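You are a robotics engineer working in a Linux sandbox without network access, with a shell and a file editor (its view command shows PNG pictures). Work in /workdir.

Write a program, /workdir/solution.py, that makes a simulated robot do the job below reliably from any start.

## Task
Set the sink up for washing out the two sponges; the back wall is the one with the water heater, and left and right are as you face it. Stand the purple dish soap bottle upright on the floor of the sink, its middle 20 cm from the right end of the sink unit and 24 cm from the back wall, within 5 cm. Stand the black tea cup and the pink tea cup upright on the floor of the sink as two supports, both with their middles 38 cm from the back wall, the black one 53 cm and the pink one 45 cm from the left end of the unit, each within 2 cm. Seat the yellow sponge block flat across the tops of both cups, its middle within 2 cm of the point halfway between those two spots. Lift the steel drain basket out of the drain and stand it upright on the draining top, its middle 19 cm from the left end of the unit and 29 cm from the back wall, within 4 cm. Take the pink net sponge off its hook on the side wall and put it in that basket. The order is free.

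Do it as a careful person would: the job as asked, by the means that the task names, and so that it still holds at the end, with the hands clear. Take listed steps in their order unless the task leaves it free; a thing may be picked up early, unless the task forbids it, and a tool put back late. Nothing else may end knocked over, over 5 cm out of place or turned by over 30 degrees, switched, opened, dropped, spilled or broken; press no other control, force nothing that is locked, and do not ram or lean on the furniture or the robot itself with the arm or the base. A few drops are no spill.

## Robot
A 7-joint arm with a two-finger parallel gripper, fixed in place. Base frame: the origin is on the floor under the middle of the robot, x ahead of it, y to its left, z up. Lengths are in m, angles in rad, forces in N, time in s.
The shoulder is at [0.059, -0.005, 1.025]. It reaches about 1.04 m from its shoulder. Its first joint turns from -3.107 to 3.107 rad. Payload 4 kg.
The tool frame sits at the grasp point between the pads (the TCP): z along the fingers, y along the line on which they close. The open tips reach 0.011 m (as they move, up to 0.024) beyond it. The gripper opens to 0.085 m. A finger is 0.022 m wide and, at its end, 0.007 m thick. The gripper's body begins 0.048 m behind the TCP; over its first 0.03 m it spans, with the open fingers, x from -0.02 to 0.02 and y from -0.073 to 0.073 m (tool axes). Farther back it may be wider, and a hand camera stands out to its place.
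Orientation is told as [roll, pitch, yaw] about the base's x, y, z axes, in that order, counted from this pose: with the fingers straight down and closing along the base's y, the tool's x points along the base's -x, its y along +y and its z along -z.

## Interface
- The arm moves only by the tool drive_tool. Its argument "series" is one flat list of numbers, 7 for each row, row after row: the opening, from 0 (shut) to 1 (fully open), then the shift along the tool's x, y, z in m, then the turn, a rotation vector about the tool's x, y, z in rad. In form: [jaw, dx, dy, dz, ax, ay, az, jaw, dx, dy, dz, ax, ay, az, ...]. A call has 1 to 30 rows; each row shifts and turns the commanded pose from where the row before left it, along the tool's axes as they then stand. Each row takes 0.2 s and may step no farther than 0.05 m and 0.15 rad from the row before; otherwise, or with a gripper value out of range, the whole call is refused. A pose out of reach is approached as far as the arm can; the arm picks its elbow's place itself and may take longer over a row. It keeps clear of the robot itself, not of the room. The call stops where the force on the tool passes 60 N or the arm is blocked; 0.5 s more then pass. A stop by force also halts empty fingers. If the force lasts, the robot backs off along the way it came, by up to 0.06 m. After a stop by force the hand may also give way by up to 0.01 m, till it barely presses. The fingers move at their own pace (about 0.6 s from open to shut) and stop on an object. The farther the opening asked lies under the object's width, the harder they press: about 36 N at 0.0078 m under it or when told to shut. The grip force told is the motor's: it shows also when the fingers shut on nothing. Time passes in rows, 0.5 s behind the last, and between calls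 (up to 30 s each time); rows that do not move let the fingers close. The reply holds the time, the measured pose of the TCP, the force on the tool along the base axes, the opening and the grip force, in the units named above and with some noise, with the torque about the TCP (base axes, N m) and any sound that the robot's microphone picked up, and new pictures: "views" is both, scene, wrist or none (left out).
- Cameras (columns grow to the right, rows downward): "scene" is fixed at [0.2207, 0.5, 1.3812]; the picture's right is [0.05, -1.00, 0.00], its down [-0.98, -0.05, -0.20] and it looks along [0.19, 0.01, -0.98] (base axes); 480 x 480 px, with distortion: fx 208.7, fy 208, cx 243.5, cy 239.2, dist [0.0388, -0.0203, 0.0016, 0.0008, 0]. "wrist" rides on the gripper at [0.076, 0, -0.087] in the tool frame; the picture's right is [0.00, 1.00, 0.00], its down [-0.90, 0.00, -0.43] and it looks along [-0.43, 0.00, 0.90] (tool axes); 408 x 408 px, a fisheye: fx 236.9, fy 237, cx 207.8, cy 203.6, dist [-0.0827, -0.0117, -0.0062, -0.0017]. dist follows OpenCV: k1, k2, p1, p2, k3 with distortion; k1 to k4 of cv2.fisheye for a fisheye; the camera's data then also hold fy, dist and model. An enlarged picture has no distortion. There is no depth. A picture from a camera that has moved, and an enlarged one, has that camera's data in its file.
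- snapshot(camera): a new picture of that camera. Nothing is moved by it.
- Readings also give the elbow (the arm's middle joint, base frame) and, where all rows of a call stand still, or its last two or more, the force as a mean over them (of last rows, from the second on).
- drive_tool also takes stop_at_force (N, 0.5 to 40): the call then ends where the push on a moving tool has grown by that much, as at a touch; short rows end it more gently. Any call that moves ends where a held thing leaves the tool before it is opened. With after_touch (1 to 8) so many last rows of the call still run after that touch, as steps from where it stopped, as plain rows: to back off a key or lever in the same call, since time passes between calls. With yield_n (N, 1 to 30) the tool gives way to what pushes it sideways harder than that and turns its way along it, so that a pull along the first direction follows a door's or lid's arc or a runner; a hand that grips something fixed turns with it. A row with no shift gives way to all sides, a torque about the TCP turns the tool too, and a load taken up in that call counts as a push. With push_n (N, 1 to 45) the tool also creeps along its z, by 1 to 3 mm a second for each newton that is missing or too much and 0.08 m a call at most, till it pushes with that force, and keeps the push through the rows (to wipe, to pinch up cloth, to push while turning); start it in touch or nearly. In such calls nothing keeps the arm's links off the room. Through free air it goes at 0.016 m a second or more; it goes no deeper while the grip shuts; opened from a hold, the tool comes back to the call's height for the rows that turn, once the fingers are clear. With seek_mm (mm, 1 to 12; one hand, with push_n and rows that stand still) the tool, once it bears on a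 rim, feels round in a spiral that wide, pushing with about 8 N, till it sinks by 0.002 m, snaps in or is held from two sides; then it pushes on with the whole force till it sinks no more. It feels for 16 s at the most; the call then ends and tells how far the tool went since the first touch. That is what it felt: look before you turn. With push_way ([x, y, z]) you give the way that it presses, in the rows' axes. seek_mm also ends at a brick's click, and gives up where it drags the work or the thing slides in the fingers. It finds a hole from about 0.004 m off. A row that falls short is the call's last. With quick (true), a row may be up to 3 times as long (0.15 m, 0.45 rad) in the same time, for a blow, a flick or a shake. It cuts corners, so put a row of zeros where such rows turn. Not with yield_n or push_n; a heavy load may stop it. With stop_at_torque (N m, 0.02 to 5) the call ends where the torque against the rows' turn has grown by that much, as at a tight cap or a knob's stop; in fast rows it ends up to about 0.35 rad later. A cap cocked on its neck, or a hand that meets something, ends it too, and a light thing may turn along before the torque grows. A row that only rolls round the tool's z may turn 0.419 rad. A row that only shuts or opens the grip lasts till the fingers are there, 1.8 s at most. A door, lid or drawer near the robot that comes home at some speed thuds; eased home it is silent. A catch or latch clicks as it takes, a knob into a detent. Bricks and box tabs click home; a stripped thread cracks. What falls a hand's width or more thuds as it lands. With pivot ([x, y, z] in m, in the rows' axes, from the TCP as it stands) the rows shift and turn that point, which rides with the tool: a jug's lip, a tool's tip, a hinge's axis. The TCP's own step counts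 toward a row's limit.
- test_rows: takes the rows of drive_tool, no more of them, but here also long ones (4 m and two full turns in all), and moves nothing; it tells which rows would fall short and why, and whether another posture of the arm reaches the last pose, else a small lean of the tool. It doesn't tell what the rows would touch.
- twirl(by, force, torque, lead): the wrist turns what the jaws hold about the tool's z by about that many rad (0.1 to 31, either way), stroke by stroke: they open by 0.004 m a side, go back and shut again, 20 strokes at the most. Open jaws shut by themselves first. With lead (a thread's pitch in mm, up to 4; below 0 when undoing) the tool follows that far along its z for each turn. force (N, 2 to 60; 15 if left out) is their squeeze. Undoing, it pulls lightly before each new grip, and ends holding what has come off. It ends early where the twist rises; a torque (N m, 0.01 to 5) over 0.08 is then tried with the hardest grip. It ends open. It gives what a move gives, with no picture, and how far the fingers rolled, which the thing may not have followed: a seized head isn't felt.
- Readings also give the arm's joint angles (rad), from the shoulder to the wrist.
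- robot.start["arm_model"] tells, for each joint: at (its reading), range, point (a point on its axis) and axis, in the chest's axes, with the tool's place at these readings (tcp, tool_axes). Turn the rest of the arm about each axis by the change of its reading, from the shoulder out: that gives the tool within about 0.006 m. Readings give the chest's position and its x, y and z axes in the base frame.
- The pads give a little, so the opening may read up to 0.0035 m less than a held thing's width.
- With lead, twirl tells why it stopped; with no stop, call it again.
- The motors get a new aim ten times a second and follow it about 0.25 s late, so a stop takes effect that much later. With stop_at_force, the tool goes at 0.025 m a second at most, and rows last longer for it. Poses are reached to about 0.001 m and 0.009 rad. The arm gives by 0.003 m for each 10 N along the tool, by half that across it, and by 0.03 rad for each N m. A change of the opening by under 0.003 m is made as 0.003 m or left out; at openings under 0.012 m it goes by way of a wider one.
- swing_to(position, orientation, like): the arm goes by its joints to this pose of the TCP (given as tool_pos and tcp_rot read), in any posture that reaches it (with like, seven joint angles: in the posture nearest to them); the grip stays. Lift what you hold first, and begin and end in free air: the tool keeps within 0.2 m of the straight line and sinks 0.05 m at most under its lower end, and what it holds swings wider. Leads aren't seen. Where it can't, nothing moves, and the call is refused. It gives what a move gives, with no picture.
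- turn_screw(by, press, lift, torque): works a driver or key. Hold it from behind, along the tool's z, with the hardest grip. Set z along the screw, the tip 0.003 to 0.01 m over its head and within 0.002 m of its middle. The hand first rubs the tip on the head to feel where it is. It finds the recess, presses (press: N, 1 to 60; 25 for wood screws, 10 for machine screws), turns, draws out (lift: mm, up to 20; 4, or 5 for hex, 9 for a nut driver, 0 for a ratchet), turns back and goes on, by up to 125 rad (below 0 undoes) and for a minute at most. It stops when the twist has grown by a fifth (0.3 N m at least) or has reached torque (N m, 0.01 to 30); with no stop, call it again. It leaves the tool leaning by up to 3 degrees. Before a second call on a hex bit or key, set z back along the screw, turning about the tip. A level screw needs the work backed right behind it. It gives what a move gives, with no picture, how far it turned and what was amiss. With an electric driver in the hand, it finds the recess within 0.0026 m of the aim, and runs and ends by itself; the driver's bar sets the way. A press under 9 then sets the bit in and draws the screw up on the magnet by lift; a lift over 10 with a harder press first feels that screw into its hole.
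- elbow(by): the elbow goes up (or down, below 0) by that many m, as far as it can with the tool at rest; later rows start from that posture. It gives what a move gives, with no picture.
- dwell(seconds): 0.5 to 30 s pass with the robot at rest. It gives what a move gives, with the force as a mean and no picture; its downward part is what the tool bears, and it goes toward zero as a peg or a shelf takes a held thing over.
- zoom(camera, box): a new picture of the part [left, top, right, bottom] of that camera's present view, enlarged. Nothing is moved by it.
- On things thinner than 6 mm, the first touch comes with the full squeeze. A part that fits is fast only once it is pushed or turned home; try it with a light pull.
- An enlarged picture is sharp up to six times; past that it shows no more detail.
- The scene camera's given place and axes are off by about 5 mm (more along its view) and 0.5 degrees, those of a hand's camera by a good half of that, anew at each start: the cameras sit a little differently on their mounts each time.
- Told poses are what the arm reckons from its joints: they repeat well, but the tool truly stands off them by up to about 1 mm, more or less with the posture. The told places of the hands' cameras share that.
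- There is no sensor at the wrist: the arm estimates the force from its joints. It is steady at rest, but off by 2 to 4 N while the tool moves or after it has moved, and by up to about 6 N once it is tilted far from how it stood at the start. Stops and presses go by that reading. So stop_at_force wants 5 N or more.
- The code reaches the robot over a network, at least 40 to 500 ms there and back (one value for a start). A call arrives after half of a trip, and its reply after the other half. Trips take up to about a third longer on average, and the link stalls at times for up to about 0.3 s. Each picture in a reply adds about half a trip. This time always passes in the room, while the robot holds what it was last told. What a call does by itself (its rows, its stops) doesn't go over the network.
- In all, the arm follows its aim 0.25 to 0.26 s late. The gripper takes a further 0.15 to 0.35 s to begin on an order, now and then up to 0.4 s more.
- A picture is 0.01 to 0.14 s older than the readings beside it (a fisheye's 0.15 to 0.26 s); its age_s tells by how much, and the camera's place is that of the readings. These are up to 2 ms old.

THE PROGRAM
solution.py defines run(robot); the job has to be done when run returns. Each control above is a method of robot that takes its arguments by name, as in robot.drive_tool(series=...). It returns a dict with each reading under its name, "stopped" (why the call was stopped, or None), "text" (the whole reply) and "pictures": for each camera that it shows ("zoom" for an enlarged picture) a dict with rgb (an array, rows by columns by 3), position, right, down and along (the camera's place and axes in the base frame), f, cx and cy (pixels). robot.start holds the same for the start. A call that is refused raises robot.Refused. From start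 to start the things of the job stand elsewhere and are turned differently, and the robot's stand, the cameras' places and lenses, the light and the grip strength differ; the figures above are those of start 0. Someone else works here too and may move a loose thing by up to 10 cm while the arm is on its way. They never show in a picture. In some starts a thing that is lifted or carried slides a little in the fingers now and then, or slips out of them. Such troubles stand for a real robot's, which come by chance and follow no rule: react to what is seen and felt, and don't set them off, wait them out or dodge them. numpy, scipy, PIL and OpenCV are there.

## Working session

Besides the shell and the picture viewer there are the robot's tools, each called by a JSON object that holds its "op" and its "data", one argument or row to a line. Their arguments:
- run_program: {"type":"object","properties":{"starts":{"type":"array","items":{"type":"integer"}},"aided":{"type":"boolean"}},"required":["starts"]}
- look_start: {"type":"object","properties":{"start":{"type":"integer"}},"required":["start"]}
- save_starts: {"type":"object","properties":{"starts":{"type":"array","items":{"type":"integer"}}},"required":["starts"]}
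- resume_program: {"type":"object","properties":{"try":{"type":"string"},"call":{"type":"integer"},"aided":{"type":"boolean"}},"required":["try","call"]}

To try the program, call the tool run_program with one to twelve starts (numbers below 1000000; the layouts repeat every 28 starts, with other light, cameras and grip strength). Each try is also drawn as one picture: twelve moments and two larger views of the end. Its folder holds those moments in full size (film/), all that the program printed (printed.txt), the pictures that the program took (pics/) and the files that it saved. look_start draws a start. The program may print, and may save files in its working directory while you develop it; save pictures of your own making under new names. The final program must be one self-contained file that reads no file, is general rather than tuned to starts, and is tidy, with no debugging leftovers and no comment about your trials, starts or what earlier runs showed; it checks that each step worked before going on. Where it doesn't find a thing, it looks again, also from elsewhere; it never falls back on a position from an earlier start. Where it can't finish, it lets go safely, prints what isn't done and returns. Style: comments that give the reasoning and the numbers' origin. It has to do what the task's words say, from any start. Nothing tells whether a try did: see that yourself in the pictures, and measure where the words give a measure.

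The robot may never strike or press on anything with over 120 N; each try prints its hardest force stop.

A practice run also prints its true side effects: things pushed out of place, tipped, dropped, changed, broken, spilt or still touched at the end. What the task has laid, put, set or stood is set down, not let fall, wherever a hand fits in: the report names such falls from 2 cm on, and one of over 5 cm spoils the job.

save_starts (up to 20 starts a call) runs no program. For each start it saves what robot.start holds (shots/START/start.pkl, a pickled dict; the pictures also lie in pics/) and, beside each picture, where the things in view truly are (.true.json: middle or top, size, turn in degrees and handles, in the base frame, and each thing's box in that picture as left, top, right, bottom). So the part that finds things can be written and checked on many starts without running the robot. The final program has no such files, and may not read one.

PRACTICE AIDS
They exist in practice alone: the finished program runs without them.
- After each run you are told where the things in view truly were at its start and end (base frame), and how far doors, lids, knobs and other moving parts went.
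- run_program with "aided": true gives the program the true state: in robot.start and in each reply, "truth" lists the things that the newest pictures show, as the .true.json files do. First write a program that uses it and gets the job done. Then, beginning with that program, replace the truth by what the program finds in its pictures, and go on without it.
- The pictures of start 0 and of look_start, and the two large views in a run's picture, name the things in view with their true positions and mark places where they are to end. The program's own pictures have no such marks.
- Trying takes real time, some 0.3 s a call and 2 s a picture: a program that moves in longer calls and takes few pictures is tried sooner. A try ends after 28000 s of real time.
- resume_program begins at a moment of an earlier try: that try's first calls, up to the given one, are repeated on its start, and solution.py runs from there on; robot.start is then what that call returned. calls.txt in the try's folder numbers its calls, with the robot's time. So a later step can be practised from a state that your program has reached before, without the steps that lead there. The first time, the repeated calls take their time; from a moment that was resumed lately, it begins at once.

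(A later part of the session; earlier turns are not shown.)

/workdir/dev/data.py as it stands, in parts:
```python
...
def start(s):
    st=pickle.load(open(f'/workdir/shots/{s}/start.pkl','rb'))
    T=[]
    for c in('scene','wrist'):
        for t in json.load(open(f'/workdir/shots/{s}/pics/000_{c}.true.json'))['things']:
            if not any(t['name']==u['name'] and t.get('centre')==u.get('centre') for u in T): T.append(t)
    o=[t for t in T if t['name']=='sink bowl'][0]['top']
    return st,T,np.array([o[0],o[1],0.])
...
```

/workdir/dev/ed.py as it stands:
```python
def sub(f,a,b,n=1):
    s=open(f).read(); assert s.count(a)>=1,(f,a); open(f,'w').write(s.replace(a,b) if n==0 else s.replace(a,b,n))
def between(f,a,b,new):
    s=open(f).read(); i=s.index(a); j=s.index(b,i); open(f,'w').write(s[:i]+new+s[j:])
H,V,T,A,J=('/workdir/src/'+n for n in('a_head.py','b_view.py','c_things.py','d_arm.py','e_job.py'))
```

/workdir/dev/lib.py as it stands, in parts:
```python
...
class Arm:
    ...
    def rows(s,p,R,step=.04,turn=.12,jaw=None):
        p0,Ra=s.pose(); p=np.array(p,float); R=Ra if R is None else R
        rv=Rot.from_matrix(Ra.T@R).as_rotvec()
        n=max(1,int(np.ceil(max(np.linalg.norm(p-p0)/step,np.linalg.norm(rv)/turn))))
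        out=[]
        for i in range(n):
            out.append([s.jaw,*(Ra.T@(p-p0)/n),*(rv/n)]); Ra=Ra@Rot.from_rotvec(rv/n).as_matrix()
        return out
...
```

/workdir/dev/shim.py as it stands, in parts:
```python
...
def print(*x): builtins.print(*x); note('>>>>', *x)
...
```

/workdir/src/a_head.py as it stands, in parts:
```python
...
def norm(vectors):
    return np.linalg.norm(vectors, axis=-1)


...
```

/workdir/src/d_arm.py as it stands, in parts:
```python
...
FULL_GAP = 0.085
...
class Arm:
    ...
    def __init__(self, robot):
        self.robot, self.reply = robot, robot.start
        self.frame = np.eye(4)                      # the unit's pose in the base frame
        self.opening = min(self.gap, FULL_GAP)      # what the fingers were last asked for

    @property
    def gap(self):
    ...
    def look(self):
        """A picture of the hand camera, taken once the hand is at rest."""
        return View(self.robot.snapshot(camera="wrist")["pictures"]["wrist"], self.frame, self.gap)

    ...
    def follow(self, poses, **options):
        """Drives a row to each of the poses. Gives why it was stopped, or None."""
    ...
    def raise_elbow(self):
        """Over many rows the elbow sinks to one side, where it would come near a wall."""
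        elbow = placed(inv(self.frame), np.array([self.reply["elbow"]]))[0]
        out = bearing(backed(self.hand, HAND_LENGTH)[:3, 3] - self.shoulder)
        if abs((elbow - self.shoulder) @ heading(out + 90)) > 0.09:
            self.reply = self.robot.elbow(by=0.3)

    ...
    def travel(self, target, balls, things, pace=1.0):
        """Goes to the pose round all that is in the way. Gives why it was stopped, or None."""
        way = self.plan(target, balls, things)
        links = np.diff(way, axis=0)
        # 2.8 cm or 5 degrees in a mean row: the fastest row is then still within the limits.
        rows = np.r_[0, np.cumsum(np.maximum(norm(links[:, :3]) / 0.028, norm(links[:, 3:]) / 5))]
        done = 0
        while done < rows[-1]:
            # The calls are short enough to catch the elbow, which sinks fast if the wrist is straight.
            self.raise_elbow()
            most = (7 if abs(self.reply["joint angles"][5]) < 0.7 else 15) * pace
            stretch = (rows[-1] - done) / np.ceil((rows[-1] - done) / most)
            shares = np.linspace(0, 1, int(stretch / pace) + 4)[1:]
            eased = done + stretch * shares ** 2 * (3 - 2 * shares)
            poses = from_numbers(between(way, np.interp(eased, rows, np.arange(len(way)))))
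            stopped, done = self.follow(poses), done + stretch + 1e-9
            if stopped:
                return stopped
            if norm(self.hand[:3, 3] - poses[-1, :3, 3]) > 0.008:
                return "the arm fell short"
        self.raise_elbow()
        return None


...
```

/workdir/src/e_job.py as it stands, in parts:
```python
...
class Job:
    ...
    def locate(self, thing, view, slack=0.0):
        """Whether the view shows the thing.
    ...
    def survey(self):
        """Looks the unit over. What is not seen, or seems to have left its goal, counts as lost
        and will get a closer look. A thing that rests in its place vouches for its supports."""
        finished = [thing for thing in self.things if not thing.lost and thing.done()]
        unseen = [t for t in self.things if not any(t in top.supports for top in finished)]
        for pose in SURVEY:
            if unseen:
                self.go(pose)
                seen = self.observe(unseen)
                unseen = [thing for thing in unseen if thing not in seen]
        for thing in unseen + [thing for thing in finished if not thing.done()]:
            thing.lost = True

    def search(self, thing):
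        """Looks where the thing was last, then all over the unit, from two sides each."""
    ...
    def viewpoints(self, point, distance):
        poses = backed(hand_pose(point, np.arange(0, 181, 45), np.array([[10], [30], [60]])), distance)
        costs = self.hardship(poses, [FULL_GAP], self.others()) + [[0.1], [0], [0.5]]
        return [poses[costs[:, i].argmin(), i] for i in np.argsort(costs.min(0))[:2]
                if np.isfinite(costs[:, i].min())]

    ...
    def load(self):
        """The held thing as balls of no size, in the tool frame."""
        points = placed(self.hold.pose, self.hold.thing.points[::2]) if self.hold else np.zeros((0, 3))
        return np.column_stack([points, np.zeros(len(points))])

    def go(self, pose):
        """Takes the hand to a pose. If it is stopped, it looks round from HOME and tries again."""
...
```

```bash
cd /workdir; ls dev runs | head -150; cat dev/t_lie.py; cat dev/mock.py; cat dev/shim.py; cat dev/rep.py; cat dev/build.py
```

```text
dev:
build.py
data.py
ed.py
lib.py
m.png
m1.png
m_scene_0.png
m_scene_12.png
m_scene_24.png
m_wrist_0.png
m_wrist_12.png
m_wrist_24.png
meas.py
meas2.py
mock.py
mont.py
rep.py
shim.py
show.py
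t_col.py
t_col2.py
t_crop.py
t_feat.py
t_find.py
t_hand.py
t_hold.py
t_hold2.py
t_ik.py
t_lie.py
t_lift.py
t_ly.py
t_ly2.py
t_net.py
t_net2.py
t_net3.py
t_net4.py
t_prof.py
t_shape.py
t_sink.py
t_sink2.py
t_swing.py
tab.py
troubles.py
x1.py
x2.py
x3.py

runs:
002_start1
004_start0
005_start0
006_start0
007_start1
007_start2
007_start3
007_start4
007_start5
007_start6
007_start7
007_start8
008_start6
009_start6
010_start6
010_start9
011_start10
011_start11
011_start12
011_start13
011_start14
011_start15
011_start16
011_start17
011_start18
011_start19
012_start17
013_start20
013_start21
013_start22
013_start23
013_start24
013_start25
014_start26
015_start17
016_start17
016_start26
016_start27
017_start26
018_start26
018_start27
018_start28
018_start29
019_start28
019_start29
020_start28
020_start29
021_start28
021_start29
exec(open('/workdir/dev/data.py').read())
import sys,re
cases=[]
for run,L in logs('/workdir/runs/021*/log.pkl'):
    laid={}
    txt=open(f'/workdir/runs/{run}/out.txt').read().split('\n'); i=-1
    for l in txt:
        m=re.search(r'look (\d+) ',l)
        if m:
            i=int(m.group(1))
            if L[i]['tag']=='tour':
                for n,P in laid.items(): cases.append((run,i,L[i],n,P))
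        if l.startswith('LAID'): n,r=l[5:].split(' [',1); laid[n]=np.array(eval('['+r))
L=pickle.load(open('/workdir/runs/015_start17/log.pkl','rb'))
for i in (39,40,41,42,44,45,46): cases.append(('015',i,L[i],'net sponge',shift([-.10,-.13,FLOOR_Z])@turn(UP,-8)@make_things()[4].rests()[0]))
for run,i,e,n,P in cases:
    ths=make_things(); th=[t for t in ths if t.name==n][0]; v=View(e['picture'],e['frame'],e['gap'])
    th.pose=P; m=th.middle; px=v.project(m[None]); 
    if v.sees(m[None],px)[0]<.9: continue
    for t in ths:
        if t is not th: t.pose=e['poses'][t.name]
    v=v.without([t for t in ths if t is not th]); th.pose=shift(m*[1,1,0]+[.05,0,ground_z(m)]); t0=time.time()
    R=sorted(th.sightings(v),key=lambda r:-r[1]); mid=lambda Q:placed(Q,UP[None]*th.height/2)[0]
    print(run,i,n,'dist %.2f'%norm(v.position-m),'%.1fs'%(time.time()-t0),' | '.join('%.2f tilt %.0f off %.0f ang %.0f'%(s,tilt_of(Q),1000*norm(mid(Q)-m),np.degrees(np.arccos(np.clip(Q[:3,2]@P[:3,2],-1,1)))) for Q,s in R[:3]))
exec(open('/workdir/dev/data.py').read())
class Fake:
    Refused=Exception
    def __init__(s,st): s.start=st
def mock(s):
    st,T,o=start(s); job=Job(Fake(st)); job.arm.frame=frame(o)
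    b,p,k,ba,n,y=job.things
    ba.pose=shift([*DRAIN,DRAIN_SEAT_Z])@turn(UP,20); n.pose=shift([.331,-.075,1.092]); y.pose=shift([.124,-.08,FLOOR_Z])
    for t in(ba,n,y): t.lost=False
    return job


# ==== development shim ====
import builtins, pickle, traceback, time as _time
np.set_printoptions(precision=4, suppress=True, linewidth=220)
_out = open('out.txt', 'w')
def note(*x): builtins.print(*x, file=_out, flush=True)
def print(*x): builtins.print(*x); note('>>>>', *x)
_G = dict(log=[], truth={}, tag='start', true_frame=None, job=None)
_NAMES = {'soap bottle': 'dish soap bottle', 'pink cup': 'tea cup', 'black cup': 'tea cup', 'drain basket': 'drain basket', 'net sponge': 'net sponge', 'yellow sponge': 'kitchen sponge'}
def true_poses(name, truth, F):
    out = []
    for t in truth or []:
        if t['name'] != _NAMES[name]: continue
        c = placed(inv(F), np.array([t['centre']]))[0]; yaw0 = bearing(F[:3, 0])
        if 'corners' in t:
            k = np.array(t['corners']); e = k[1] - k[0] if norm(k[1] - k[0]) > norm(k[2] - k[1]) else k[2] - k[1]
            P = shift(c - UP * .015) @ turn(UP, bearing(e) - yaw0)
        else:
            yaw = 0 if 'cup' in name else t['yaw'] - yaw0
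            z = t['foot_top_z'][0] + (.002 if 'net' in name else 0)
            if 'net' in name and z > 1.05: c = c + [.005, 0, 0]
            P = shift([c[0], c[1], z]) @ turn(UP, yaw)
        out.append((P, t))
    return out
class _Robot:
    def __init__(s, r): s.r = r; s.start = r.start; s.Refused = r.Refused; s.n = 0
    def __getattr__(s, k):
        def call(**kw):
            r = getattr(s.r, k)(**kw); s.n += 1; job = _G['job']; a = job.arm
            if k in ('snapshot', 'zoom'):
                p = dict(list(r['pictures'].values())[0])
                _G['log'].append(dict(picture=p, gap=a.gap, frame=a.frame, true_frame=_G['true_frame'], hand=a.hand, truth=r.get('truth'), tag=_G['tag'], call=s.n,
                    held=job.hold.thing.name if job.hold else None, in_hand=job.hold and job.hold.pose, poses={t.name: t.pose for t in job.things}))
                _G['truth'] = r.get('truth'); note('  #%d look %d' % (s.n, len(_G['log']) - 1), _G['tag'])
                if job.hold and r.get('truth'):
                    for P, t in true_poses(job.hold.thing.name, r['truth'], a.frame):
                        if norm(P[:3, 3] - a.hand[:3, 3]) < .2: note('      held truth: centre-tcp', placed(inv(a.frame), np.array([t['centre']]))[0] - a.hand[:3, 3], 'tilt', t.get('tilt'), 'yaw', t.get('yaw'), t.get('foot_top_z'))
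            elif 'tool_pos' in r:
                old = a.reply; a.reply = r
                note('  #%d %s t=%.0f' % (s.n, k, r['time_s']), hand_numbers(a.hand).round(3), 'gap', r['finger_gap'], r['grasp_force'], 'F', np.round(r['wrist_force'], 1), 'q', np.round(r['joint angles'], 1), 'el %.2f' % ((placed(inv(a.frame), np.array([r['elbow']]))[0] - a.shoulder) @ heading(bearing(backed(a.hand, .31)[:3, 3] - a.shoulder) + 90)), (r['stopped'] or '')[:70], *[l for l in r['text'].split('\n') if 'sound' in l or 'heard' in l])
                E = placed(inv(a.frame), np.array([r['elbow']]))[0]; W = backed(a.hand, .31)[:3, 3]
                c = (room_distance(E + np.linspace(0, 1, 8)[:, None] * (W - E)) - .05).min()
                if c < .06 and a.frame[0, 3]: note('      ARM NEAR %.3f' % c, 'elbow', E.round(2), 'wrist', W.round(2))
                a.reply = old
            return r
        return call
def _wrap(cls, name):
    f = getattr(cls, name)
    def g(self, *a, **k):
        who = next((x.name for x in a if isinstance(x, Thing)), self.hold.thing.name if getattr(self, 'hold', None) else '')
        old = _G['tag']; _G['tag'] = name + ':' + who; note(name, who)
        try: return f(self, *a, **k)
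        finally: _G['tag'] = old
    setattr(cls, name, g)
for _n in ('survey', 'move', 'pick', 'close_in', 'lift', 'carry', 'set_down', 'let_go', 'search', 'put_aside', 'check_supports', 'find_unit'):
    if hasattr(Job, _n): _wrap(Job, _n)
_loc = Job.locate
def _locate(self, thing, view, slack=0.0):
    _G['scores'] = []; ok = _loc(self, thing, view, slack); sc = _G['scores']; err = ''
    if ok and _G['truth'] and _G['true_frame'] is not None:
        W = inv(_G['true_frame']) @ self.arm.frame @ thing.pose
        c = [P for P, t in true_poses(thing.name, _G['truth'], _G['true_frame'])]
        if c:
            P = min(c, key=lambda P: norm((P - W)[:3, 3])); e = (W - P)[:3, 3] * 1000
            err = 'err %s %.0f%s' % (e.round(), 0 if 'cup' in thing.name else (bearing(W[:3, 0]) - bearing(P[:3, 0]) + 90) % 180 - 90, ' BIGERR' if norm(e) > 25 else '')
        else: err = 'NOT IN TRUTH'
    if ok or not slack or max(sc, default=0) > .3:
        note('   %s %s' % ('at' if ok else 'unseen', thing.name), *([thing.pose[:3, 3].round(3), bearing(thing.pose[:3, 0]).round(), 'tilt %.0f' % tilt_of(thing.pose)] if ok else []), 'scores', np.round(sc[:1], 2), np.round(sorted(sc[1:])[::-1][:3], 2), err)
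    return ok
Job.locate = _locate
_si = Thing.sightings
def _sightings(self, view):
    r = _si(self, view); _G['scores'] = [x[1] for x in r]; return r
Thing.sightings = _sightings
_up = Hold.update
def _update(self, hand, view):
    _up(self, hand, view); note('   slide', (hand[:3, :3] @ (self.pose - self.first_pose)[:3, 3] * 1000).round())
Hold.update = _update
_fs = fit_sink
def fit_sink(view):
    r = _fs(view); F = _G['job'].arm.frame @ r[0]; note('   sink score %.2f' % r[1], F[:2, 3], bearing(F[:3, 0]).round(2), 'err', None if _G['true_frame'] is None else ((inv(_G['true_frame']) @ F)[:2, 3] * 1000).round()); return r
def run(robot):
    r = _Robot(robot); job = _G['job'] = Job(r)
    b = [t for t in robot.start.get('truth') or [] if t['name'] == 'sink bowl']
    if b: _G['true_frame'] = shift([*b[0]['top'][:2], 0]) @ turn(UP, -45)
    t0 = _time.process_time()
    try:
        if 'before_run' in globals(): before_run(job)
        else: job.run()
    except Exception:
        print(traceback.format_exc()[-900:])
    finally:
        note('cpu', _time.process_time() - t0); pickle.dump(_G['log'], open('log.pkl', 'wb'))
import sys,glob,re,pickle,numpy as np
for f in sorted(glob.glob('/workdir/runs/%s*/out.txt'%sys.argv[1]),key=lambda f:(f.split('/')[-2][:3],int(f.split('/')[-2].split('start')[1]))):
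    L=open(f).read().split('\n'); print('==',f.split('/')[-2], [l for l in L if l.startswith('cpu')][0][:7], 'swings',sum('swing_to' in l for l in L),'elbow',sum(' elbow t' in l for l in L),'searches',sum(l.startswith('search') for l in L),'close_ins',sum(l.startswith('close_in') for l in L),
      'max el %.2f'%max(abs(float(x)) for l in L for x in re.findall(r' el (\S+)',l) if 'swing' not in l), [l.split('score')[1][:5]+l.split('err')[1] for l in L if 'sink score' in l][-1])
    tag=''
    for i,l in enumerate(L):
        if l and not l.startswith(' ') and not l.startswith('>'): tag=l
        if 'ARM NEAR' in l or 'BIGERR' in l or 'NOT IN TRUTH' in l or l.startswith('>>>>') or 'blocked' in l or ('unseen' in l and not tag.startswith('survey') and not tag.startswith('search')) or 'sound' in l: print('  ',i+1,tag[:22],'|',re.sub(r'gap.* q \[.*?\]','',l.strip())[:130])
    if len(sys.argv)>2:
        for i,l in enumerate(L):
            if re.search(sys.argv[2],l): print('  ',i+1,l.strip()[:150])
import sys,glob
s=''.join(open(f).read() for f in sorted(glob.glob('/workdir/src/[a-z]_*.py')))
if len(sys.argv)>1:
    s+='\nMODE=%r\n'%sys.argv[1]+open('/workdir/dev/shim.py').read()
    for f in sys.argv[2:]: s+='\n'+open(f).read()
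compile(s,'solution.py','exec')
open('/workdir/solution.py','w').write(s); print(s.count('\n'),'lines')
```

```bash
cd /workdir; cat dev/t_find.py dev/x2.py dev/x3.py dev/show.py dev/data.py dev/mont.py dev/t_ly2.py
```

```text
exec(open('/workdir/dev/data.py').read())
import sys,os
from multiprocessing import Pool
cv2.setNumThreads(1)
names=sys.argv[1].split(',')
if os.environ.get('X'): exec(os.environ['X'])
def one(f):
    L=pickle.load(open(f,'rb')); T=truths(L); TH=make_things(); out=[]; rng=np.random.default_rng(0)
    for i,(e,t) in enumerate(zip(L,T)):
        if e['held']: continue
        V=[entry_view(e)]; t=dict(t); sv='survey' in e['tag']
        if sv:
            if i>0 and 'survey' in L[i-1]['tag']: continue
            V=[entry_view(x) for x in L[i:i+3]]
            for x in T[i:i+3]: t.update(x)
        for th in TH:
            for o in TH: o.pose=t[o.name][0] if o.name in t else None
            if not any(n in th.name for n in names): continue
            if not(sv or th.name in e['tag'] or len(sys.argv)>2): continue
            t0=time.time(); true=th.pose
            Vs=[v.without([o for o in TH if o is not th and o.pose is not None and (true is None or norm(o.middle-v.position)<norm(th.middle-v.position)+.04) and i>0]) for v in V]
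            th.pose=None if i==0 or true is None else shift([*rng.uniform(-.008,.008,2),0] if true[2,3]<1 else [0,*rng.uniform(-.008,.008,2)])@true
            R=[r for v in Vs for r in th.sightings(v)]
            out.append(dict(run=f.split('/')[-2],i=i,tag=e['tag'],name=th.name,true=true,res=R,time=time.time()-t0,cam=V[0].position,
               seen=0 if true is None else max(np.mean([c[1].mean() for c in th.cues(v,true[None])]) for v in Vs)))
    return out
fs=sorted(glob.glob('/workdir/runs/013*/log.pkl')+glob.glob('/workdir/runs/011*/log.pkl')+glob.glob('/workdir/runs/010*/log.pkl'))
with Pool(2) as p: O=sum(p.map(one,fs),[])
pickle.dump(O,open('/tmp/find.pkl','wb'))
from collections import defaultdict
D=defaultdict(list); F=defaultdict(list)
for o in O:
    good=[(P,s) for P,s in o['res'] if o['true'] is not None and norm((P-o['true'])[:3,3])<.03]
    bad=[(s,o['run'],o['i'],P[:3,3].round(2)) for P,s in o['res'] if o['true'] is None or norm((P-o['true'])[:3,3])>=.03]
    gs=max([s for P,s in good],default=0)
    if bad and max(b[0] for b in bad)>gs: F[o['name']].append(max(bad,key=lambda b:b[0]))
    if o['seen']>.3:
        P,s=max(good,key=lambda g:g[1]) if good else (o['true'],0)
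        d=norm(o['true'][:3,3]-o['cam']); yaw=0 if 'cup' in o['name'] else (bearing(P[:3,0])-bearing(o['true'][:3,0])+90)%180-90
        key=(o['name'],o['tag'].split(':')[0]+(str(o['i'] if o['i']<3 else 'E') if 'survey' in o['tag'] else '%.0f'%(d*20) if 'close' in o['tag'] else ''))
        D[key].append((s,*(1000*(P-o['true'])[:3,3]),yaw,max([b[0] for b in bad],default=0),o['time']))
        if s<.35: print('LOW',o['run'],o['i'],o['name'],round(s,2),'seen',o['seen'].round(2))
for k in sorted(D):
    a=np.array(D[k]); print('%-13s %-9s n=%2d %.2f/%.2f'%(*k,len(a),a[:,0].min(),np.median(a[:,0])),'bias',a[:,1:5].mean(0).round().astype(int),'max',np.abs(a[:,1:5]).max(0).round().astype(int),'rival %.2f margin %.2f t %.1f'%(a[:,5].max(),(a[:,0]-a[:,5]).min(),a[:,6].mean()))
for n in F: print(n,'false:',[(round(float(b[0]),2),b[1][-2:],b[2],b[3].tolist()) for b in sorted(F[n],key=lambda b:-b[0])[:4]])
def before_run(job):
    st=pickle.load(open('/workdir/shots/26/start.pkl','rb')) if False else None
    job.arm.frame=shift([0.4856,0.2792,0])@turn(UP,-44.88)
    job.robot.start=dict(job.robot.start,arm_model=dict(point=[[0,0,0],[0.0625,-0.0048,0]]))
    note('twisted',job.arm.twisted())
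    job.go(SURVEY[2]); job.arm.look()
    job.locate(job.things[4],job.arm.look())
def lay(job, thing, spots):
    goals=(shift(np.array(spots))[:,None]@turn(UP,np.arange(0,360,30))@thing.rests()[1]).reshape(-1,1,4,4)
    goals=(goals@turn(UP,np.arange(0,360,30 if isinstance(thing,Cup) else 180))).reshape(-1,4,4)
    if globals().get('DRY'): return job.best_grip(thing,goals)
    job.pick(thing,goals); job.lift(); job.carry(goals); job.let_go()
    note('LAID',thing.name,thing.pose.round(3).tolist())
def tour(job,point):
    for d in(.2,.28):
        for p in job.viewpoints(np.array(point),d): job.go(p); _G['tag']='tour'; job.arm.look()
def before_run(job):
    job.find_unit(); job.survey()
    b,p,k=job.things[:3]
    k0=int(round(job.arm.frame[0,3]*1000+job.arm.frame[1,3]*1000))
    swap=b.pose[0,3]<-.5
    lay(job,p,[(-.13,-.02,FLOOR_Z)] if swap else [(-.41,-.13,TOP_Z)]); tour(job,p.middle)
    lay(job,k,[(-.44,-.13,TOP_Z)] if swap else [(-.13,-.02,FLOOR_Z)]); tour(job,k.middle)
    lay(job,b,[(-.45,.03,TOP_Z)]); tour(job,b.middle)
    for q in SURVEY[:2]: job.go(q); job.arm.look()
exec(open('/workdir/dev/data.py').read())
import sys
O=pickle.load(open('/tmp/find.pkl','rb')); TH={t.name:t for t in make_things()}
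def draw(im,v,th,P,col,k):
    if isinstance(th,(Cup,Basket)):
        cs=[hoop(P[None],.0325,.078)[0][0]] if isinstance(th,Cup) else [hoop(P[None],.06,.07)[0][0],placed(P,np.array([[-.046,0,.075],[.046,0,.075]]))]
    else: cs=[v.outline(placed(P,th.points[:64] if isinstance(th,Bottle) else th.points),[0])[0][0]]
    for c in cs: cv2.polylines(im,[np.int32(v.project(c)*k+k/2-.5)],True,col,1,cv2.LINE_AA)
ims=[]
for a in sys.argv[1:]:
    run,i,n=a.split(':'); o=[o for o in O if o['run'].endswith('start'+run) and o['i']==int(i) and n in o['name']][-1]
    e=pickle.load(open(f"/workdir/runs/{o['run']}/log.pkl",'rb'))[o['i']]; v=entry_view(e); th=TH[o['name']]
    im=cv2.resize(np.uint8((e['picture']['rgb']/255.)**.7*255),None,fx=3,fy=3,interpolation=cv2.INTER_CUBIC)
    P,s=max(o['res'],key=lambda r:r[1]) if o['res'] else (o['true'],0)
    if o['true'] is not None: draw(im,v,th,o['true'],(0,255,0),3)
    draw(im,v,th,P,(255,0,0),3)
    th.pose=P; c=np.clip(v.project(th.middle[None])[0]*3,300,924).astype(int); im=im[c[1]-300:c[1]+300,c[0]-300:c[0]+300].copy()
    cv2.putText(im,'%s %.2f'%(a,s),(5,25),0,.8,(255,255,0),2); ims.append(im)
sheet(ims,4,n=440)
import pickle,json,glob,numpy as np,time
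from PIL import Image
np.set_printoptions(precision=4,suppress=True,linewidth=200)
for _f in sorted(glob.glob('/workdir/src/[a-z]_*.py')): exec(compile(open(_f).read(),_f,'exec'))
S45=turn(UP,-45)[:3,:3]
def frame(o): return shift(o)@turn(UP,-45)
def start(s):
    st=pickle.load(open(f'/workdir/shots/{s}/start.pkl','rb'))
    T=[]
    for c in('scene','wrist'):
        for t in json.load(open(f'/workdir/shots/{s}/pics/000_{c}.true.json'))['things']:
            if not any(t['name']==u['name'] and t.get('centre')==u.get('centre') for u in T): T.append(t)
    o=[t for t in T if t['name']=='sink bowl'][0]['top']
    return st,T,np.array([o[0],o[1],0.])
def sheet(ims,c=4,name='/workdir/dev/m.png',n=None):
    n=n or ims[0].shape[1]; h=int(n*ims[0].shape[0]/ims[0].shape[1])
    M=Image.new('RGB',(c*n,((len(ims)+c-1)//c)*h))
    for i,im in enumerate(ims): M.paste(Image.fromarray(np.uint8(im)).convert('RGB').resize((n,h),Image.LANCZOS),(i%c*n,i//c*h))
    M.save(name)
def local(t,o):
    c=S45.T@(np.array(t['centre'])-o); return c
def logs(pattern):
    for f in sorted(glob.glob(pattern)):
        yield f.split('/')[-2],pickle.load(open(f,'rb'))
_src=open('/workdir/dev/shim.py').read(); exec(_src[_src.index('_NAMES ='):_src.index('class _Robot')])
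def entry_view(e): return View(e['picture'],e['true_frame'],e['gap'])
def make_things():
    cups=[Cup("pink cup",PINK_SPOT,True),Cup("black cup",BLACK_SPOT,False)]
    basket=Basket("drain basket")
    return [Bottle("soap bottle"),*cups,basket,Net("net sponge",basket),Block("yellow sponge",cups)]
def truths(L):
    """per entry: name -> (pose, raw) in the true frame; cups told apart by continuity"""
    out=[]; cup={}
    for e in L:
        F=e['true_frame']; d={}
        for n in _NAMES:
            c=true_poses(n,e['truth'],F)
            if 'cup' not in n and c: d[n]=c[0]
        c=true_poses('pink cup',e['truth'],F); hand=inv(F)@e['frame']@e['hand']
        if not cup and len(c)==2:
            c.sort(key=lambda x:x[0][0,3]); cup={'black cup':c[0][0][:3,3],'pink cup':c[1][0][:3,3]}
        if e['held'] and 'cup' in e['held']: cup[e['held']]=hand[:3,3]-.06*UP
        if cup and c:
            opts=[p for p in ((['pink cup','black cup'],['black cup','pink cup']))]
            best=min(opts,key=lambda o:sum(norm(cup[n]-x[0][:3,3])**2 for n,x in zip(o,c)))
            for n,x in zip(best,c): d[n]=x; cup[n]=x[0][:3,3]
        out.append(d)
    return out
import sys,pickle,numpy as np
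from PIL import Image,ImageDraw
L=list(enumerate(pickle.load(open('/workdir/runs/'+sys.argv[1]+'/log.pkl','rb'))))
if len(sys.argv)>2: L=[(i,p) for i,p in L if str(i) in sys.argv[2:] or any(a in p['tag'] for a in sys.argv[2:] if not a.isdigit())]
c=2 if len(L)<=2 else 4 if len(L)<=12 else 6 if len(L)<=24 else 8
n=min(600,1800//c)
M=Image.new('RGB',(c*n,((len(L)+c-1)//c)*n))
for k,(i,p) in enumerate(L):
    im=Image.fromarray(p['picture']['rgb']).resize((n,n),Image.LANCZOS);ImageDraw.Draw(im).text((3,3),'%d %s'%(i,p['tag']),fill='lime');M.paste(im,(k%c*n,k//c*n))
M.save('/workdir/dev/m.png')
exec(open('/workdir/dev/mock.py').read())
rng=np.random.default_rng(0)
for name in (0,1,4):
  res={}
  t0=time.time()
  for trial in range(60):
    job=mock(trial%28); th=job.things[name]; ba=job.things[3]
    if name==4: ba.pose=shift(BASKET_SPOT)@turn(UP,60)
    where='bowl' if trial%2 else 'top'
    while 1:
        xy=rng.uniform([-.62,-.22],[.3,.2]); P=shift([*xy,FLOOR_Z if where=='bowl' else TOP_Z])@turn(UP,rng.uniform(0,360))@th.rests()[0 if name==4 else 1]
        pts=placed(P,th.points); th.pose=P
        if room_distance(pts+.002*UP).min()>-.002 and (ground_z(pts)==(FLOOR_Z if where=='bowl' else TOP_Z)).all() and min(o.distance(pts).min() for o in job.others(th))>.003 and norm(xy-DRAIN)>.07: break
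    th.lost=False
    r='direct' if job.best_grip(th,th.goals()) else 'via' if job.best_grip(th,job.free_spots(th)) else 'neigh' if job.best_grip(th,job.free_spots(th),job.others()) else 'none'
    res.setdefault(where,{}).setdefault(r,[]).append((*xy.round(2).tolist(),int(bearing(P[:3,2]))))
  print(th.name,'%.1fs'%((time.time()-t0)/60))
  for w in res: print('  ',w,{k:len(v) for k,v in res[w].items()},res[w].get('none',[])[:8])
```

```bash
cd /workdir; ls runs/021_start29 runs/021_start29/film; tail -25 runs/021_start29/out.txt | cut -c1-220; tail -12 runs/021_start29/calls.txt | cut -c1-400
```

```text
runs/021_start29:
calls.txt
film
film.png
log.pkl
out.txt
pics
printed.txt
solution.py

runs/021_start29/film:
00_0s.png
01_8s.png
02_21s.png
03_27s.png
04_34s.png
05_46s.png
06_52s.png
07_63s.png
08_70s.png
09_75s.png
10_89s.png
11_92s.png
  #37 drive_tool t=78 [ -0.109  -0.086   0.854 105.266  23.09    0.379] gap 0.0852 0.1 F [-0.2 -0.2  0.6] q [ 0.6  0.6 -0.4  2.   0.5  0.3 -0.3] el -0.07 
  #38 drive_tool t=80 [ -0.06   -0.09    0.842 135.15   30.195  -0.   ] gap 0.0852 0.2 F [0.7 0.7 1.4] q [-0.1  0.8 -1.   1.9  0.7  0.4  0.4] el -0.18 
  #39 elbow t=84 [ -0.06   -0.09    0.842 135.15   30.195  -0.   ] gap 0.0852 0.1 F [0.7 0.4 1. ] q [ 0.3  0.6 -0.4  2.  -0.7  0.4  1.6] el -0.07 
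  #40 look 11 tour
  #41 drive_tool t=86 [ -0.117  -0.095   0.876 105.386  24.465   0.376] gap 0.0852 0.0 F [0.1 0.4 1.5] q [ 1.   0.4  0.2  2.  -0.6  0.3  0.8] el 0.02 
  #42 drive_tool t=88 [-0.173 -0.107  0.893 75.131 26.816 -1.008] gap 0.0852 0.1 F [ 1.2  0.7 -0.1] q [ 1.9  0.6  1.   2.  -0.6  0.4 -0.1] el 0.14 
  #43 elbow t=89 [-0.172 -0.107  0.893 75.131 26.816 -1.008] gap 0.0852 0.1 F [ 1.   0.6 -0.1] q [ 1.9  0.6  1.   2.  -0.6  0.4 -0.1] el 0.14 
  #44 drive_tool t=91 [-0.18  -0.109  0.896 70.795 26.929 -0.265] gap 0.0852 0.1 F [-0.4  0.7  0. ] q [ 2.   0.6  1.   2.  -0.6  0.5 -0.2] el 0.16 
  #45 elbow t=92 [-0.18  -0.108  0.896 70.795 26.929 -0.265] gap 0.0852 0.0 F [-0.3  0.7 -0.1] q [ 2.   0.6  1.   2.  -0.6  0.5 -0.2] el 0.16 
  #46 drive_tool t=92 [-0.18  -0.109  0.898 71.311 26.872 -0.265] gap 0.0852 0.1 F [-0.1  1.9  0.5] q [ 2.   0.6  1.   2.  -0.6  0.5 -0.2] el 0.16 
>>>> Traceback (most recent call last):
  File "solution.py", line 1488, in run
    if 'before_run' in globals(): before_run(job)
                                  ~~~~~~~~~~^^^^^
  File "solution.py", line 1509, in before_run
    lay(job,p,[(-.13,-.02,FLOOR_Z)] if swap else [(-.41,-.13,TOP_Z)]); tour(job,p.middle)
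                                                                       ~~~~^^^^^^^^^^^^^^
  File "solution.py", line 1503, in tour
    for p in job.viewpoints(np.array(point),d): job.go(p); _G['tag']='tour'; job.arm.look()
                                                ~~~~~~^^^
  File "solution.py", line 1161, in go
    raise Trouble(stopped)
<run_path>.Trouble: the arm fell short

cpu 8.505289691
35 72.7 s snapshot
36 75.2 s drive_tool
37 77.6 s drive_tool
38 80.0 s drive_tool
39 83.6 s elbow
40 83.7 s snapshot
41 86.2 s drive_tool
42 88.5 s drive_tool
43 89.4 s elbow
44 90.6 s drive_tool
45 91.5 s elbow
46 92.5 s drive_tool
```

View /workdir/runs/021_start29/film/11_92s.png

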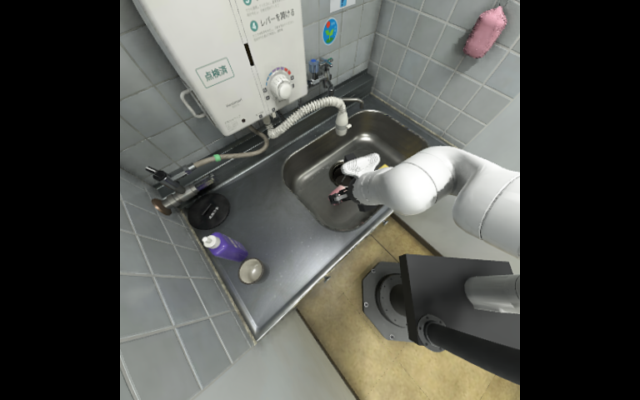

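```bash
cd /workdir; python - <<'E'
import pickle,numpy as np
for s in (0,1,2,3,5,9):
    st=pickle.load(open(f'shots/{s}/start.pkl','rb')); print(s,np.round(st['pictures']['scene']['position'],3), np.round(st['arm_model']['point'][1],3))
print(st['arm_model']['range'])
E
python - <<'E'
import glob,re,numpy as np
Q=[]
for f in glob.glob('/workdir/runs/01[1-8]*/out.txt'):
    for l in open(f):
        m=re.search(r' q \[(.*?)\]',l)
        if m and 'swing' not in l:
            Q.append([float(x) for x in m.group(1).split()])
Q=np.array(Q); print(len(Q)); print(np.percentile(Q,[0,1,50,99,100],axis=0))
E
```

```text
0 [0.221 0.5   1.381] [ 0.059 -0.005  0.   ]
1 [0.052 0.501 1.382] [ 0.064 -0.004  0.   ]
2 [0.051 0.499 1.382] [ 0.059 -0.005  0.   ]
3 [0.221 0.501 1.381] [ 0.065 -0.003  0.   ]
5 [0.221 0.5   1.381] [ 0.065 -0.002  0.   ]
9 [0.221 0.5   1.381] [ 0.065 -0.002  0.   ]
[[-3.05433, 3.05433], [-2.19911, 2.19911], [-3.05433, 3.05433], [0.03491, 2.53073], [-3.05433, 3.05433], [-2.04204, 2.04204], [-3.05433, 3.05433]]
1978
[[-0.8  -1.2  -1.7   0.8  -2.   -1.4  -3.1 ]
 [-0.4  -0.3  -1.1   1.1  -1.8  -0.7  -2.  ]
 [ 0.7   0.6  -0.1   1.7  -0.3   0.6   0.35]
 [ 1.8   1.2   1.2   2.2   2.7   1.8   2.6 ]
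 [ 2.4   1.4   1.5   2.4   3.1   1.8   2.7 ]]
```

```bash
cd /workdir; grep -m3 "sink score" runs/021_start29/out.txt; cat > dev/x4.py <<'E'
def before_run(job):
    job.arm.frame=FRAME
    job.robot.start=dict(job.robot.start,arm_model=dict(point=[[0,0,0],[0.0625,-0.0048,0]]))
    a=job.arm; r=job.robot
    print('shoulder',a.shoulder, 'elbow',a.reply['elbow'])
    print(r.r.test_rows(series=[1,0,0,-.03,0,0,0]*3)['text'][:500])
    print(r.r.test_rows(series=[1,0,0.03,0,0,0,0]*3)['text'][:500])
    print(r.r.test_rows(series=[1,0,-0.03,0,0,0,0]*3)['text'][:500])
    x=r.elbow(by=.3); a.reply=x; print(x['text'][:900])
    x=r.elbow(by=.03); a.reply=x; print(x['elbow'],x['stopped'])
    x=r.elbow(by=-.03); a.reply=x; print(x['elbow'],x['stopped'])
    x=r.elbow(by=.3); a.reply=x; print(x['elbow'],x['stopped'])
E
python - <<'E'
import pickle
L=pickle.load(open('/workdir/runs/021_start29/log.pkl','rb'))
open('/workdir/dev/x4.py','a').write('FRAME=np.array(%r)\n'%L[-1]['frame'].tolist())
E
python dev/build.py log dev/x4.py
```

```text
   sink score 0.53 [0.5163 0.3785] -45.13 err [ 2. -7.]
   sink score 0.75 [0.5138 0.3873] -44.88 err [-6. -3.]
1519 lines
```

{"op": "resume_program", "data": {
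  "try": "021_start29",
  "call": 44,
  "aided": true
}}

```text
start 29: the program ran to its end; ended at 94 s after 7 calls; force stops 0; side effects: yunomi tipped; picture: runs/022_start29/film.png
truly, at the start (base frame, m): dish soap bottle middle [0.118, 0.767, 0.894], turned 49.0 degrees; sink bowl top [0.52, 0.385, 0.64], turned -45.0 degrees; tea cup middle [0.065, 0.692, 0.839], turned 52.0 degrees; tea cup middle [0.225, 0.564, 0.839], turned 112.0 degrees; kitchen sponge middle [0.551, 0.241, 0.655]; drain basket middle [0.556, 0.417, 0.588], turned -25.0 degrees; draining top top [0.162, 0.686, 0.8], turned -45.0 degrees; net sponge middle [0.697, 0.101, 1.163], turned -40.0 degrees; heater outlet lever middle [0.549, 0.444, 0.94], turned to 0.0 degrees (shut 0.0, open 70.0)
truly, at the end (base frame, m): dish soap bottle middle [0.118, 0.767, 0.894], turned 49.0 degrees; sink bowl top [0.52, 0.385, 0.64], turned -45.0 degrees; tea cup middle [0.065, 0.692, 0.839], turned 52.0 degrees; tea cup middle [0.41, 0.456, 0.67], turned 47.0 degrees; kitchen sponge middle [0.551, 0.241, 0.655]; drain basket middle [0.556, 0.417, 0.588], turned -25.0 degrees; draining top top [0.162, 0.686, 0.8], turned -45.0 degrees; net sponge middle [0.697, 0.101, 1.163], turned -40.0 degrees; heater outlet hose middle [0.518, 0.559, 0.988], turned to 0.0 degrees (shut 0.0, open 40.0); heater ignition button middle [0.486, 0.628, 1.093], slid to -0.0 (shut 0.0, open 0.005); heater capacity slider middle [0.494, 0.683, 1.018], slid to 0.032 (shut 0.0, open 0.032); heater temperature dial middle [0.497, 0.639, 1.093], turned to 100.0 degrees (shut 0.0, open 200.0); cold tap spout middle [0.711, 0.45, 0.922], turned to 0.0 degrees (shut 0.0, open 100.0); heater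 water valve middle [0.69, 0.576, 1.049], turned to 180.0 degrees (shut 0.0, open 180.0); spare gas cock middle [0.33, 0.872, 0.897], turned to 0.0 degrees (shut 0.0, open 90.0); heater battery drawer middle [0.427, 0.816, 1.076], slid to 0.0 (shut 0.0, open 0.085)
truly, parts that move: heater outlet lever turns from 0 (shut) to 70 (open) degrees: 0 at the start, 0 to 0 on the way, 0 at the end; heater outlet hose turns from 0 (shut) to 40 (open) degrees: 0 at the start, 0 to 0 on the way, 0 at the end; heater ignition button slides from 0 (shut) to 5 (open) mm: -0 at the start, -0 to -0 on the way, -0 at the end; heater temperature dial turns from 0 (shut) to 200 (open) degrees: 100 at the start, 100 to 100 on the way, 100 at the end; heater capacity slider slides from 0 (shut) to 32 (open) mm: 32 at the start, 32 to 32 on the way, 32 at the end; cold tap spout turns from 0 (shut) to 100 (open) degrees: 0 at the start, 0 to 0 on the way, 0 at the end; heater battery drawer slides from 0 (shut) to 85 (open) mm: 0 at the start, 0 to 0 on the way, 0 at the end; spare gas cock turns from 0 (shut) to 90 (open) degrees: 0 at the start, 0 to 0 on the way, 0 at the end
shoulder [-0.0432 -0.5962  1.0245] elbow [-0.028, 0.239, 1.3598]
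would fall short: row 1, 2, 3 (row 1: the arm would meet the robot's body; short by 0.029 m and 0.0 rad; another posture of the arm reaches the last pose)
would fall short: row 1, 2, 3 (row 1: the arm would meet the robot's body; short by 0.01 m and 0.0 rad; another posture of the arm reaches the last pose)
every row is in reach
time_s: 91.7
tool_pos: [0.3099, 0.4376, 0.8964]
tcp_rot: [0.005, 0.47, -2.688]
wrist_force: [-0.4, 0.7, 0.0]
ft_torque: [0.09, -0.19, -0.15]
finger_gap: 0.0852
grasp_force: 0.1
joint angles: [1.955, 0.635, 1.045, 1.969, -0.571, 0.48, -0.197]
elbow: [-0.0271, 0.239, 1.36]
out of reach, approached as far as the arm can: row 1
chest position: [-0.0, 0.0001, 1.0245]
chest axes: [[1.0, 0.0, 0.0], [0.0, 1.0, 0.0], [0.0, 0.0, 1.0]]
[-0.0271, 0.239, 1.36] None
[-0.0271, 0.239, 1.36] None
[-0.0271, 0.239, 1.36] None
```

```bash
cd /workdir; python - <<'E'
import glob,re,numpy as np
n=0
for f in sorted(glob.glob('/workdir/runs/0[12][0-9]*/out.txt')):
    if int(f.split('/')[-2][:3])<16: continue
    for l in open(f):
        if ' elbow t' in l:
            n+=1; e=float(re.search(r' el (\S+)',l).group(1))
            if abs(e)>.06: print(f.split('/')[-2],l.strip()[:200])
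print(n)
E
```

```text
016_start26 #10 elbow t=25 [-0.085 -0.109  1.145 72.64  44.691  0.   ] gap 0.0853 0.0 F [ 3.4 -3.7 -0.5] q [ 0.2 -0.4 -0.5  2.1  0.   0.6 -0.3] el 0.11
016_start27 #144 elbow t=254 [ 0.204 -0.198  1.273 44.877 59.874 -0.   ] gap 0.0852 0.1 F [-0.6 -0.7  2.5] q [ 1.  -0.4  0.3  1.9  0.9  0.9 -1. ] el -0.07
016_start27 #442 elbow t=698 [ -0.023  -0.077   0.976 119.23   19.595   0.165] gap 0.0852 0.1 F [ 0.5 -0.8  1.6] q [ 0.1  0.4 -0.6  1.8  0.   0.8  0.6] el -0.07
018_start26 #10 elbow t=26 [-0.12  -0.11   1.109 75.265 48.988 -0.128] gap 0.0853 0.0 F [ 3.8 -3.1 -0.1] q [ 0.4 -0.3 -0.6  2.2  0.4  0.5 -0.8] el 0.11
018_start28 #13 elbow t=35 [-0.187 -0.088  1.073 50.092 54.087 -0.118] gap 0.0852 0.1 F [-1.4  0.3 -0.4] q [ 1.2  0.4 -0.6  1.8  1.2  1.4 -2.1] el -0.07
018_start28 #131 elbow t=286 [ -0.413   0.006   0.999 148.935  59.817   0.278] gap 0.0408 6.8 F [-1.7  1.   1.1] q [ 0.4  0.8 -1.1  1.8 -0.2 -0.   1.1] el -0.19
018_start29 #68 elbow t=133 [ -0.181  -0.074   0.74  150.339  25.21   -0.214] gap 0.0648 37.4 F [-0.3  0.5 -0.4] q [ 0.6  0.9 -0.3  1.8 -0.6  0.3  1.6] el -0.07
018_start29 #142 elbow t=279 [-0.021 -0.059  0.82  54.131 15.014  1.679] gap 0.0852 0.0 F [0.4 0.2 0.8] q [ 1.1  0.7  0.5  1.8 -0.3  0.5 -0.4] el 0.07
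021_start28 #41 elbow t=96 [ -0.311  -0.228   1.073 134.921  29.908  -0.104] gap 0.0852 0.0 F [-1.   0.6 -0.1] q [-0.3  0.2 -1.9  2.   0.3  0.7 -0.2] el -0.08
021_start28 #44 elbow t=102 [-0.41  -0.27   1.072 90.001 30.08  -0.104] gap 0.0852 0.0 F [-1.5  1.1  0.6] q [ 1.2  0.4 -1.1  1.7  0.9  1.4 -1.7] el -0.12
021_start28 #46 elbow t=105 [-0.41  -0.27   1.072 90.001 30.08  -0.104] gap 0.0852 0.0 F [-1.5  1.   0.6] q [ 1.2  0.4 -1.1  1.7  0.9  1.4 -1.7] el -0.12
021_start28 #48 elbow t=109 [ -0.538  -0.182   0.934 126.128  39.878  -0.   ] gap 0.0852 0.1 F [-2.   1.5  0. ] q [ 1.5  0.6 -0.5  1.8  1.4  0.5 -1.6] el -0.07
021_start28 #83 elbow t=189 [ -0.03   -0.118   0.912 134.956  29.908   0.208] gap 0.0848 0.0 F [-0.8  0.7 -0.5] q [-0.   0.4 -0.6  2.1 -0.5  0.5  1.5] el -0.08
021_start29 #39 elbow t=84 [ -0.06   -0.09    0.842 135.15   30.195  -0.   ] gap 0.0852 0.1 F [0.7 0.4 1. ] q [ 0.3  0.6 -0.4  2.  -0.7  0.4  1.6] el -0.07
021_start29 #43 elbow t=89 [-0.172 -0.107  0.893 75.131 26.816 -1.008] gap 0.0852 0.1 F [ 1.   0.6 -0.1] q [ 1.9  0.6  1.   2.  -0.6  0.4 -0.1] el 0.14
021_start29 #45 elbow t=92 [-0.18  -0.108  0.896 70.795 26.929 -0.265] gap 0.0852 0.0 F [-0.3  0.7 -0.1] q [ 2.   0.6  1.   2.  -0.6  0.5 -0.2] el 0.16
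022_start29 #1 elbow t=92 [-0.18  -0.108  0.896 70.795 26.929 -0.265] gap 0.0852 0.1 F [-0.4  0.7  0. ] q [ 2.   0.6  1.   2.  -0.6  0.5 -0.2] el 0.16
022_start29 #2 elbow t=93 [-0.18  -0.108  0.896 70.795 26.929 -0.265] gap 0.0852 0.1 F [-0.4  0.7 -0.1] q [ 2.   0.6  1.   2.  -0.6  0.5 -0.2] el 0.16
022_start29 #3 elbow t=94 [-0.18  -0.108  0.896 70.795 26.929 -0.265] gap 0.0852 0.1 F [-0.4  0.7 -0.1] q [ 2.   0.6  1.   2.  -0.6  0.5 -0.2] el 0.16
022_start29 #4 elbow t=94 [-0.18  -0.108  0.896 70.795 26.929 -0.265] gap 0.0852 0.0 F [-0.6  0.7 -0.1] q [ 2.   0.6  1.   2.  -0.6  0.5 -0.2] el 0.16
67
```

```bash
cd /workdir; python - <<'E'
exec(open('/workdir/dev/ed.py').read())
sub(A,'''        self.opening = min(self.gap, FULL_GAP)      # what the fingers were last asked for
''','''        self.opening = min(self.gap, FULL_GAP)      # what the fingers were last asked for
        self.trail = [self.hand]                    # the poses that the hand last travelled through
''')
sub(A,'''        done = 0
        while done < rows[-1]:''','''        if norm(self.trail[-1] - self.hand).max() > 0.015:
            self.trail = [self.hand]
        done = 0
        while done < rows[-1]:''')
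sub(A,'''            stopped, done = self.follow(poses), done + stretch + 1e-9
''','''            self.trail = [*self.trail[-15:], *poses]
            stopped, done = self.follow(poses), done + stretch + 1e-9
''')
sub(A,'''                return "the arm fell short"
        self.raise_elbow()
        return None
''','''                self.retreat()
                return "the arm fell short"
        self.raise_elbow()
        return None

    def retreat(self):
        """An elbow that has come up against the robot's body can only be raised some way back."""
        reached = norm(self.trail - self.hand).sum(-1).argmin()
        self.follow(np.array(self.trail[reached::-1][:15]))
        self.reply = self.robot.elbow(by=0.3)
''')
sub(J,'''            self.go(pose)
            if self.locate(thing, self.arm.look()):
                return
''','''            with contextlib.suppress(Trouble):      # there are viewpoints enough to leave one out
                self.go(pose)
                if self.locate(thing, self.arm.look()):
                    return
''')
E
cat > dev/x4.py <<'E'
def before_run(job):
    job.arm.frame=FRAME
    job.robot.start=dict(job.robot.start,arm_model=dict(point=[[0,0,0],[0.0625,-0.0048,0]]))
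    job.arm.reply=job.robot.dwell(seconds=.5)
    for t in job.things: t.pose=POSES[t.name]; t.lost=False
    for p in job.viewpoints(job.things[1].middle,.28): job.go(p); job.arm.look()
E
python - <<'E'
import pickle
L=pickle.load(open('/workdir/runs/021_start29/log.pkl','rb'))
open('/workdir/dev/x4.py','a').write('FRAME=np.array(%r)\nPOSES={k:np.array(v) for k,v in %r.items()}\n'%(L[-1]['frame'].tolist(),{k:v.tolist() for k,v in L[-1]['poses'].items()}))
E
python dev/build.py log dev/x4.py
```

```text
1526 lines
```

{"op": "resume_program", "data": {
  "try": "021_start29",
  "call": 39,
  "aided": true
}}

```text
start 29: the program ran to its end; ended at 120 s after 18 calls; force stops 0; side effects: yunomi tipped; picture: runs/023_start29/film.png
truly, at the start (base frame, m): dish soap bottle middle [0.118, 0.767, 0.894], turned 49.0 degrees; sink bowl top [0.52, 0.385, 0.64], turned -45.0 degrees; tea cup middle [0.065, 0.692, 0.839], turned 52.0 degrees; tea cup middle [0.225, 0.564, 0.839], turned 112.0 degrees; kitchen sponge middle [0.551, 0.241, 0.655]; drain basket middle [0.556, 0.417, 0.588], turned -25.0 degrees; draining top top [0.162, 0.686, 0.8], turned -45.0 degrees; net sponge middle [0.697, 0.101, 1.163], turned -40.0 degrees; heater outlet lever middle [0.549, 0.444, 0.94], turned to 0.0 degrees (shut 0.0, open 70.0)
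truly, at the end (base frame, m): dish soap bottle middle [0.118, 0.767, 0.894], turned 49.0 degrees; sink bowl top [0.52, 0.385, 0.64], turned -45.0 degrees; tea cup middle [0.065, 0.692, 0.839], turned 52.0 degrees; tea cup middle [0.41, 0.456, 0.67], turned 47.0 degrees; kitchen sponge middle [0.551, 0.241, 0.655]; drain basket middle [0.556, 0.417, 0.588], turned -25.0 degrees; draining top top [0.162, 0.686, 0.8], turned -45.0 degrees; net sponge middle [0.697, 0.101, 1.163], turned -40.0 degrees; heater outlet lever middle [0.549, 0.444, 0.94], turned to 0.0 degrees (shut 0.0, open 70.0); heater outlet hose middle [0.518, 0.559, 0.988], turned to 0.0 degrees (shut 0.0, open 40.0); cold tap spout middle [0.711, 0.45, 0.922], turned to 0.0 degrees (shut 0.0, open 100.0); heater ignition button middle [0.486, 0.628, 1.093], slid to -0.0 (shut 0.0, open 0.005); heater temperature dial middle [0.497, 0.639, 1.093], turned to 100.0 degrees (shut 0.0, open 200.0); heater capacity slider middle [0.494, 0.683, 1.018], slid to 0.032 (shut 0.0, open 0.032); heater water valve middle [0.69, 0.576, 1.049], turned to 180.0 degrees (shut 0.0, open 180.0); cold tap handle middle [0.728, 0.538, 1.042], turned to 0.0 degrees (shut 0.0, open 150.0)
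truly, parts that move: heater outlet lever turns from 0 (shut) to 70 (open) degrees: 0 at the start, 0 to 0 on the way, 0 at the end; heater outlet hose turns from 0 (shut) to 40 (open) degrees: 0 at the start, 0 to 0 on the way, 0 at the end; heater ignition button slides from 0 (shut) to 5 (open) mm: -0 at the start, -0 to -0 on the way, -0 at the end; heater temperature dial turns from 0 (shut) to 200 (open) degrees: 100 at the start, 100 to 100 on the way, 100 at the end; heater capacity slider slides from 0 (shut) to 32 (open) mm: 32 at the start, 32 to 32 on the way, 32 at the end; cold tap spout turns from 0 (shut) to 100 (open) degrees: 0 at the start, 0 to 0 on the way, 0 at the end; heater battery drawer slides from 0 (shut) to 85 (open) mm: 0 at the start, 0 to 0 on the way, 0 at the end; spare gas cock turns from 0 (shut) to 90 (open) degrees: 0 at the start, 0 to 0 on the way, 0 at the end
```

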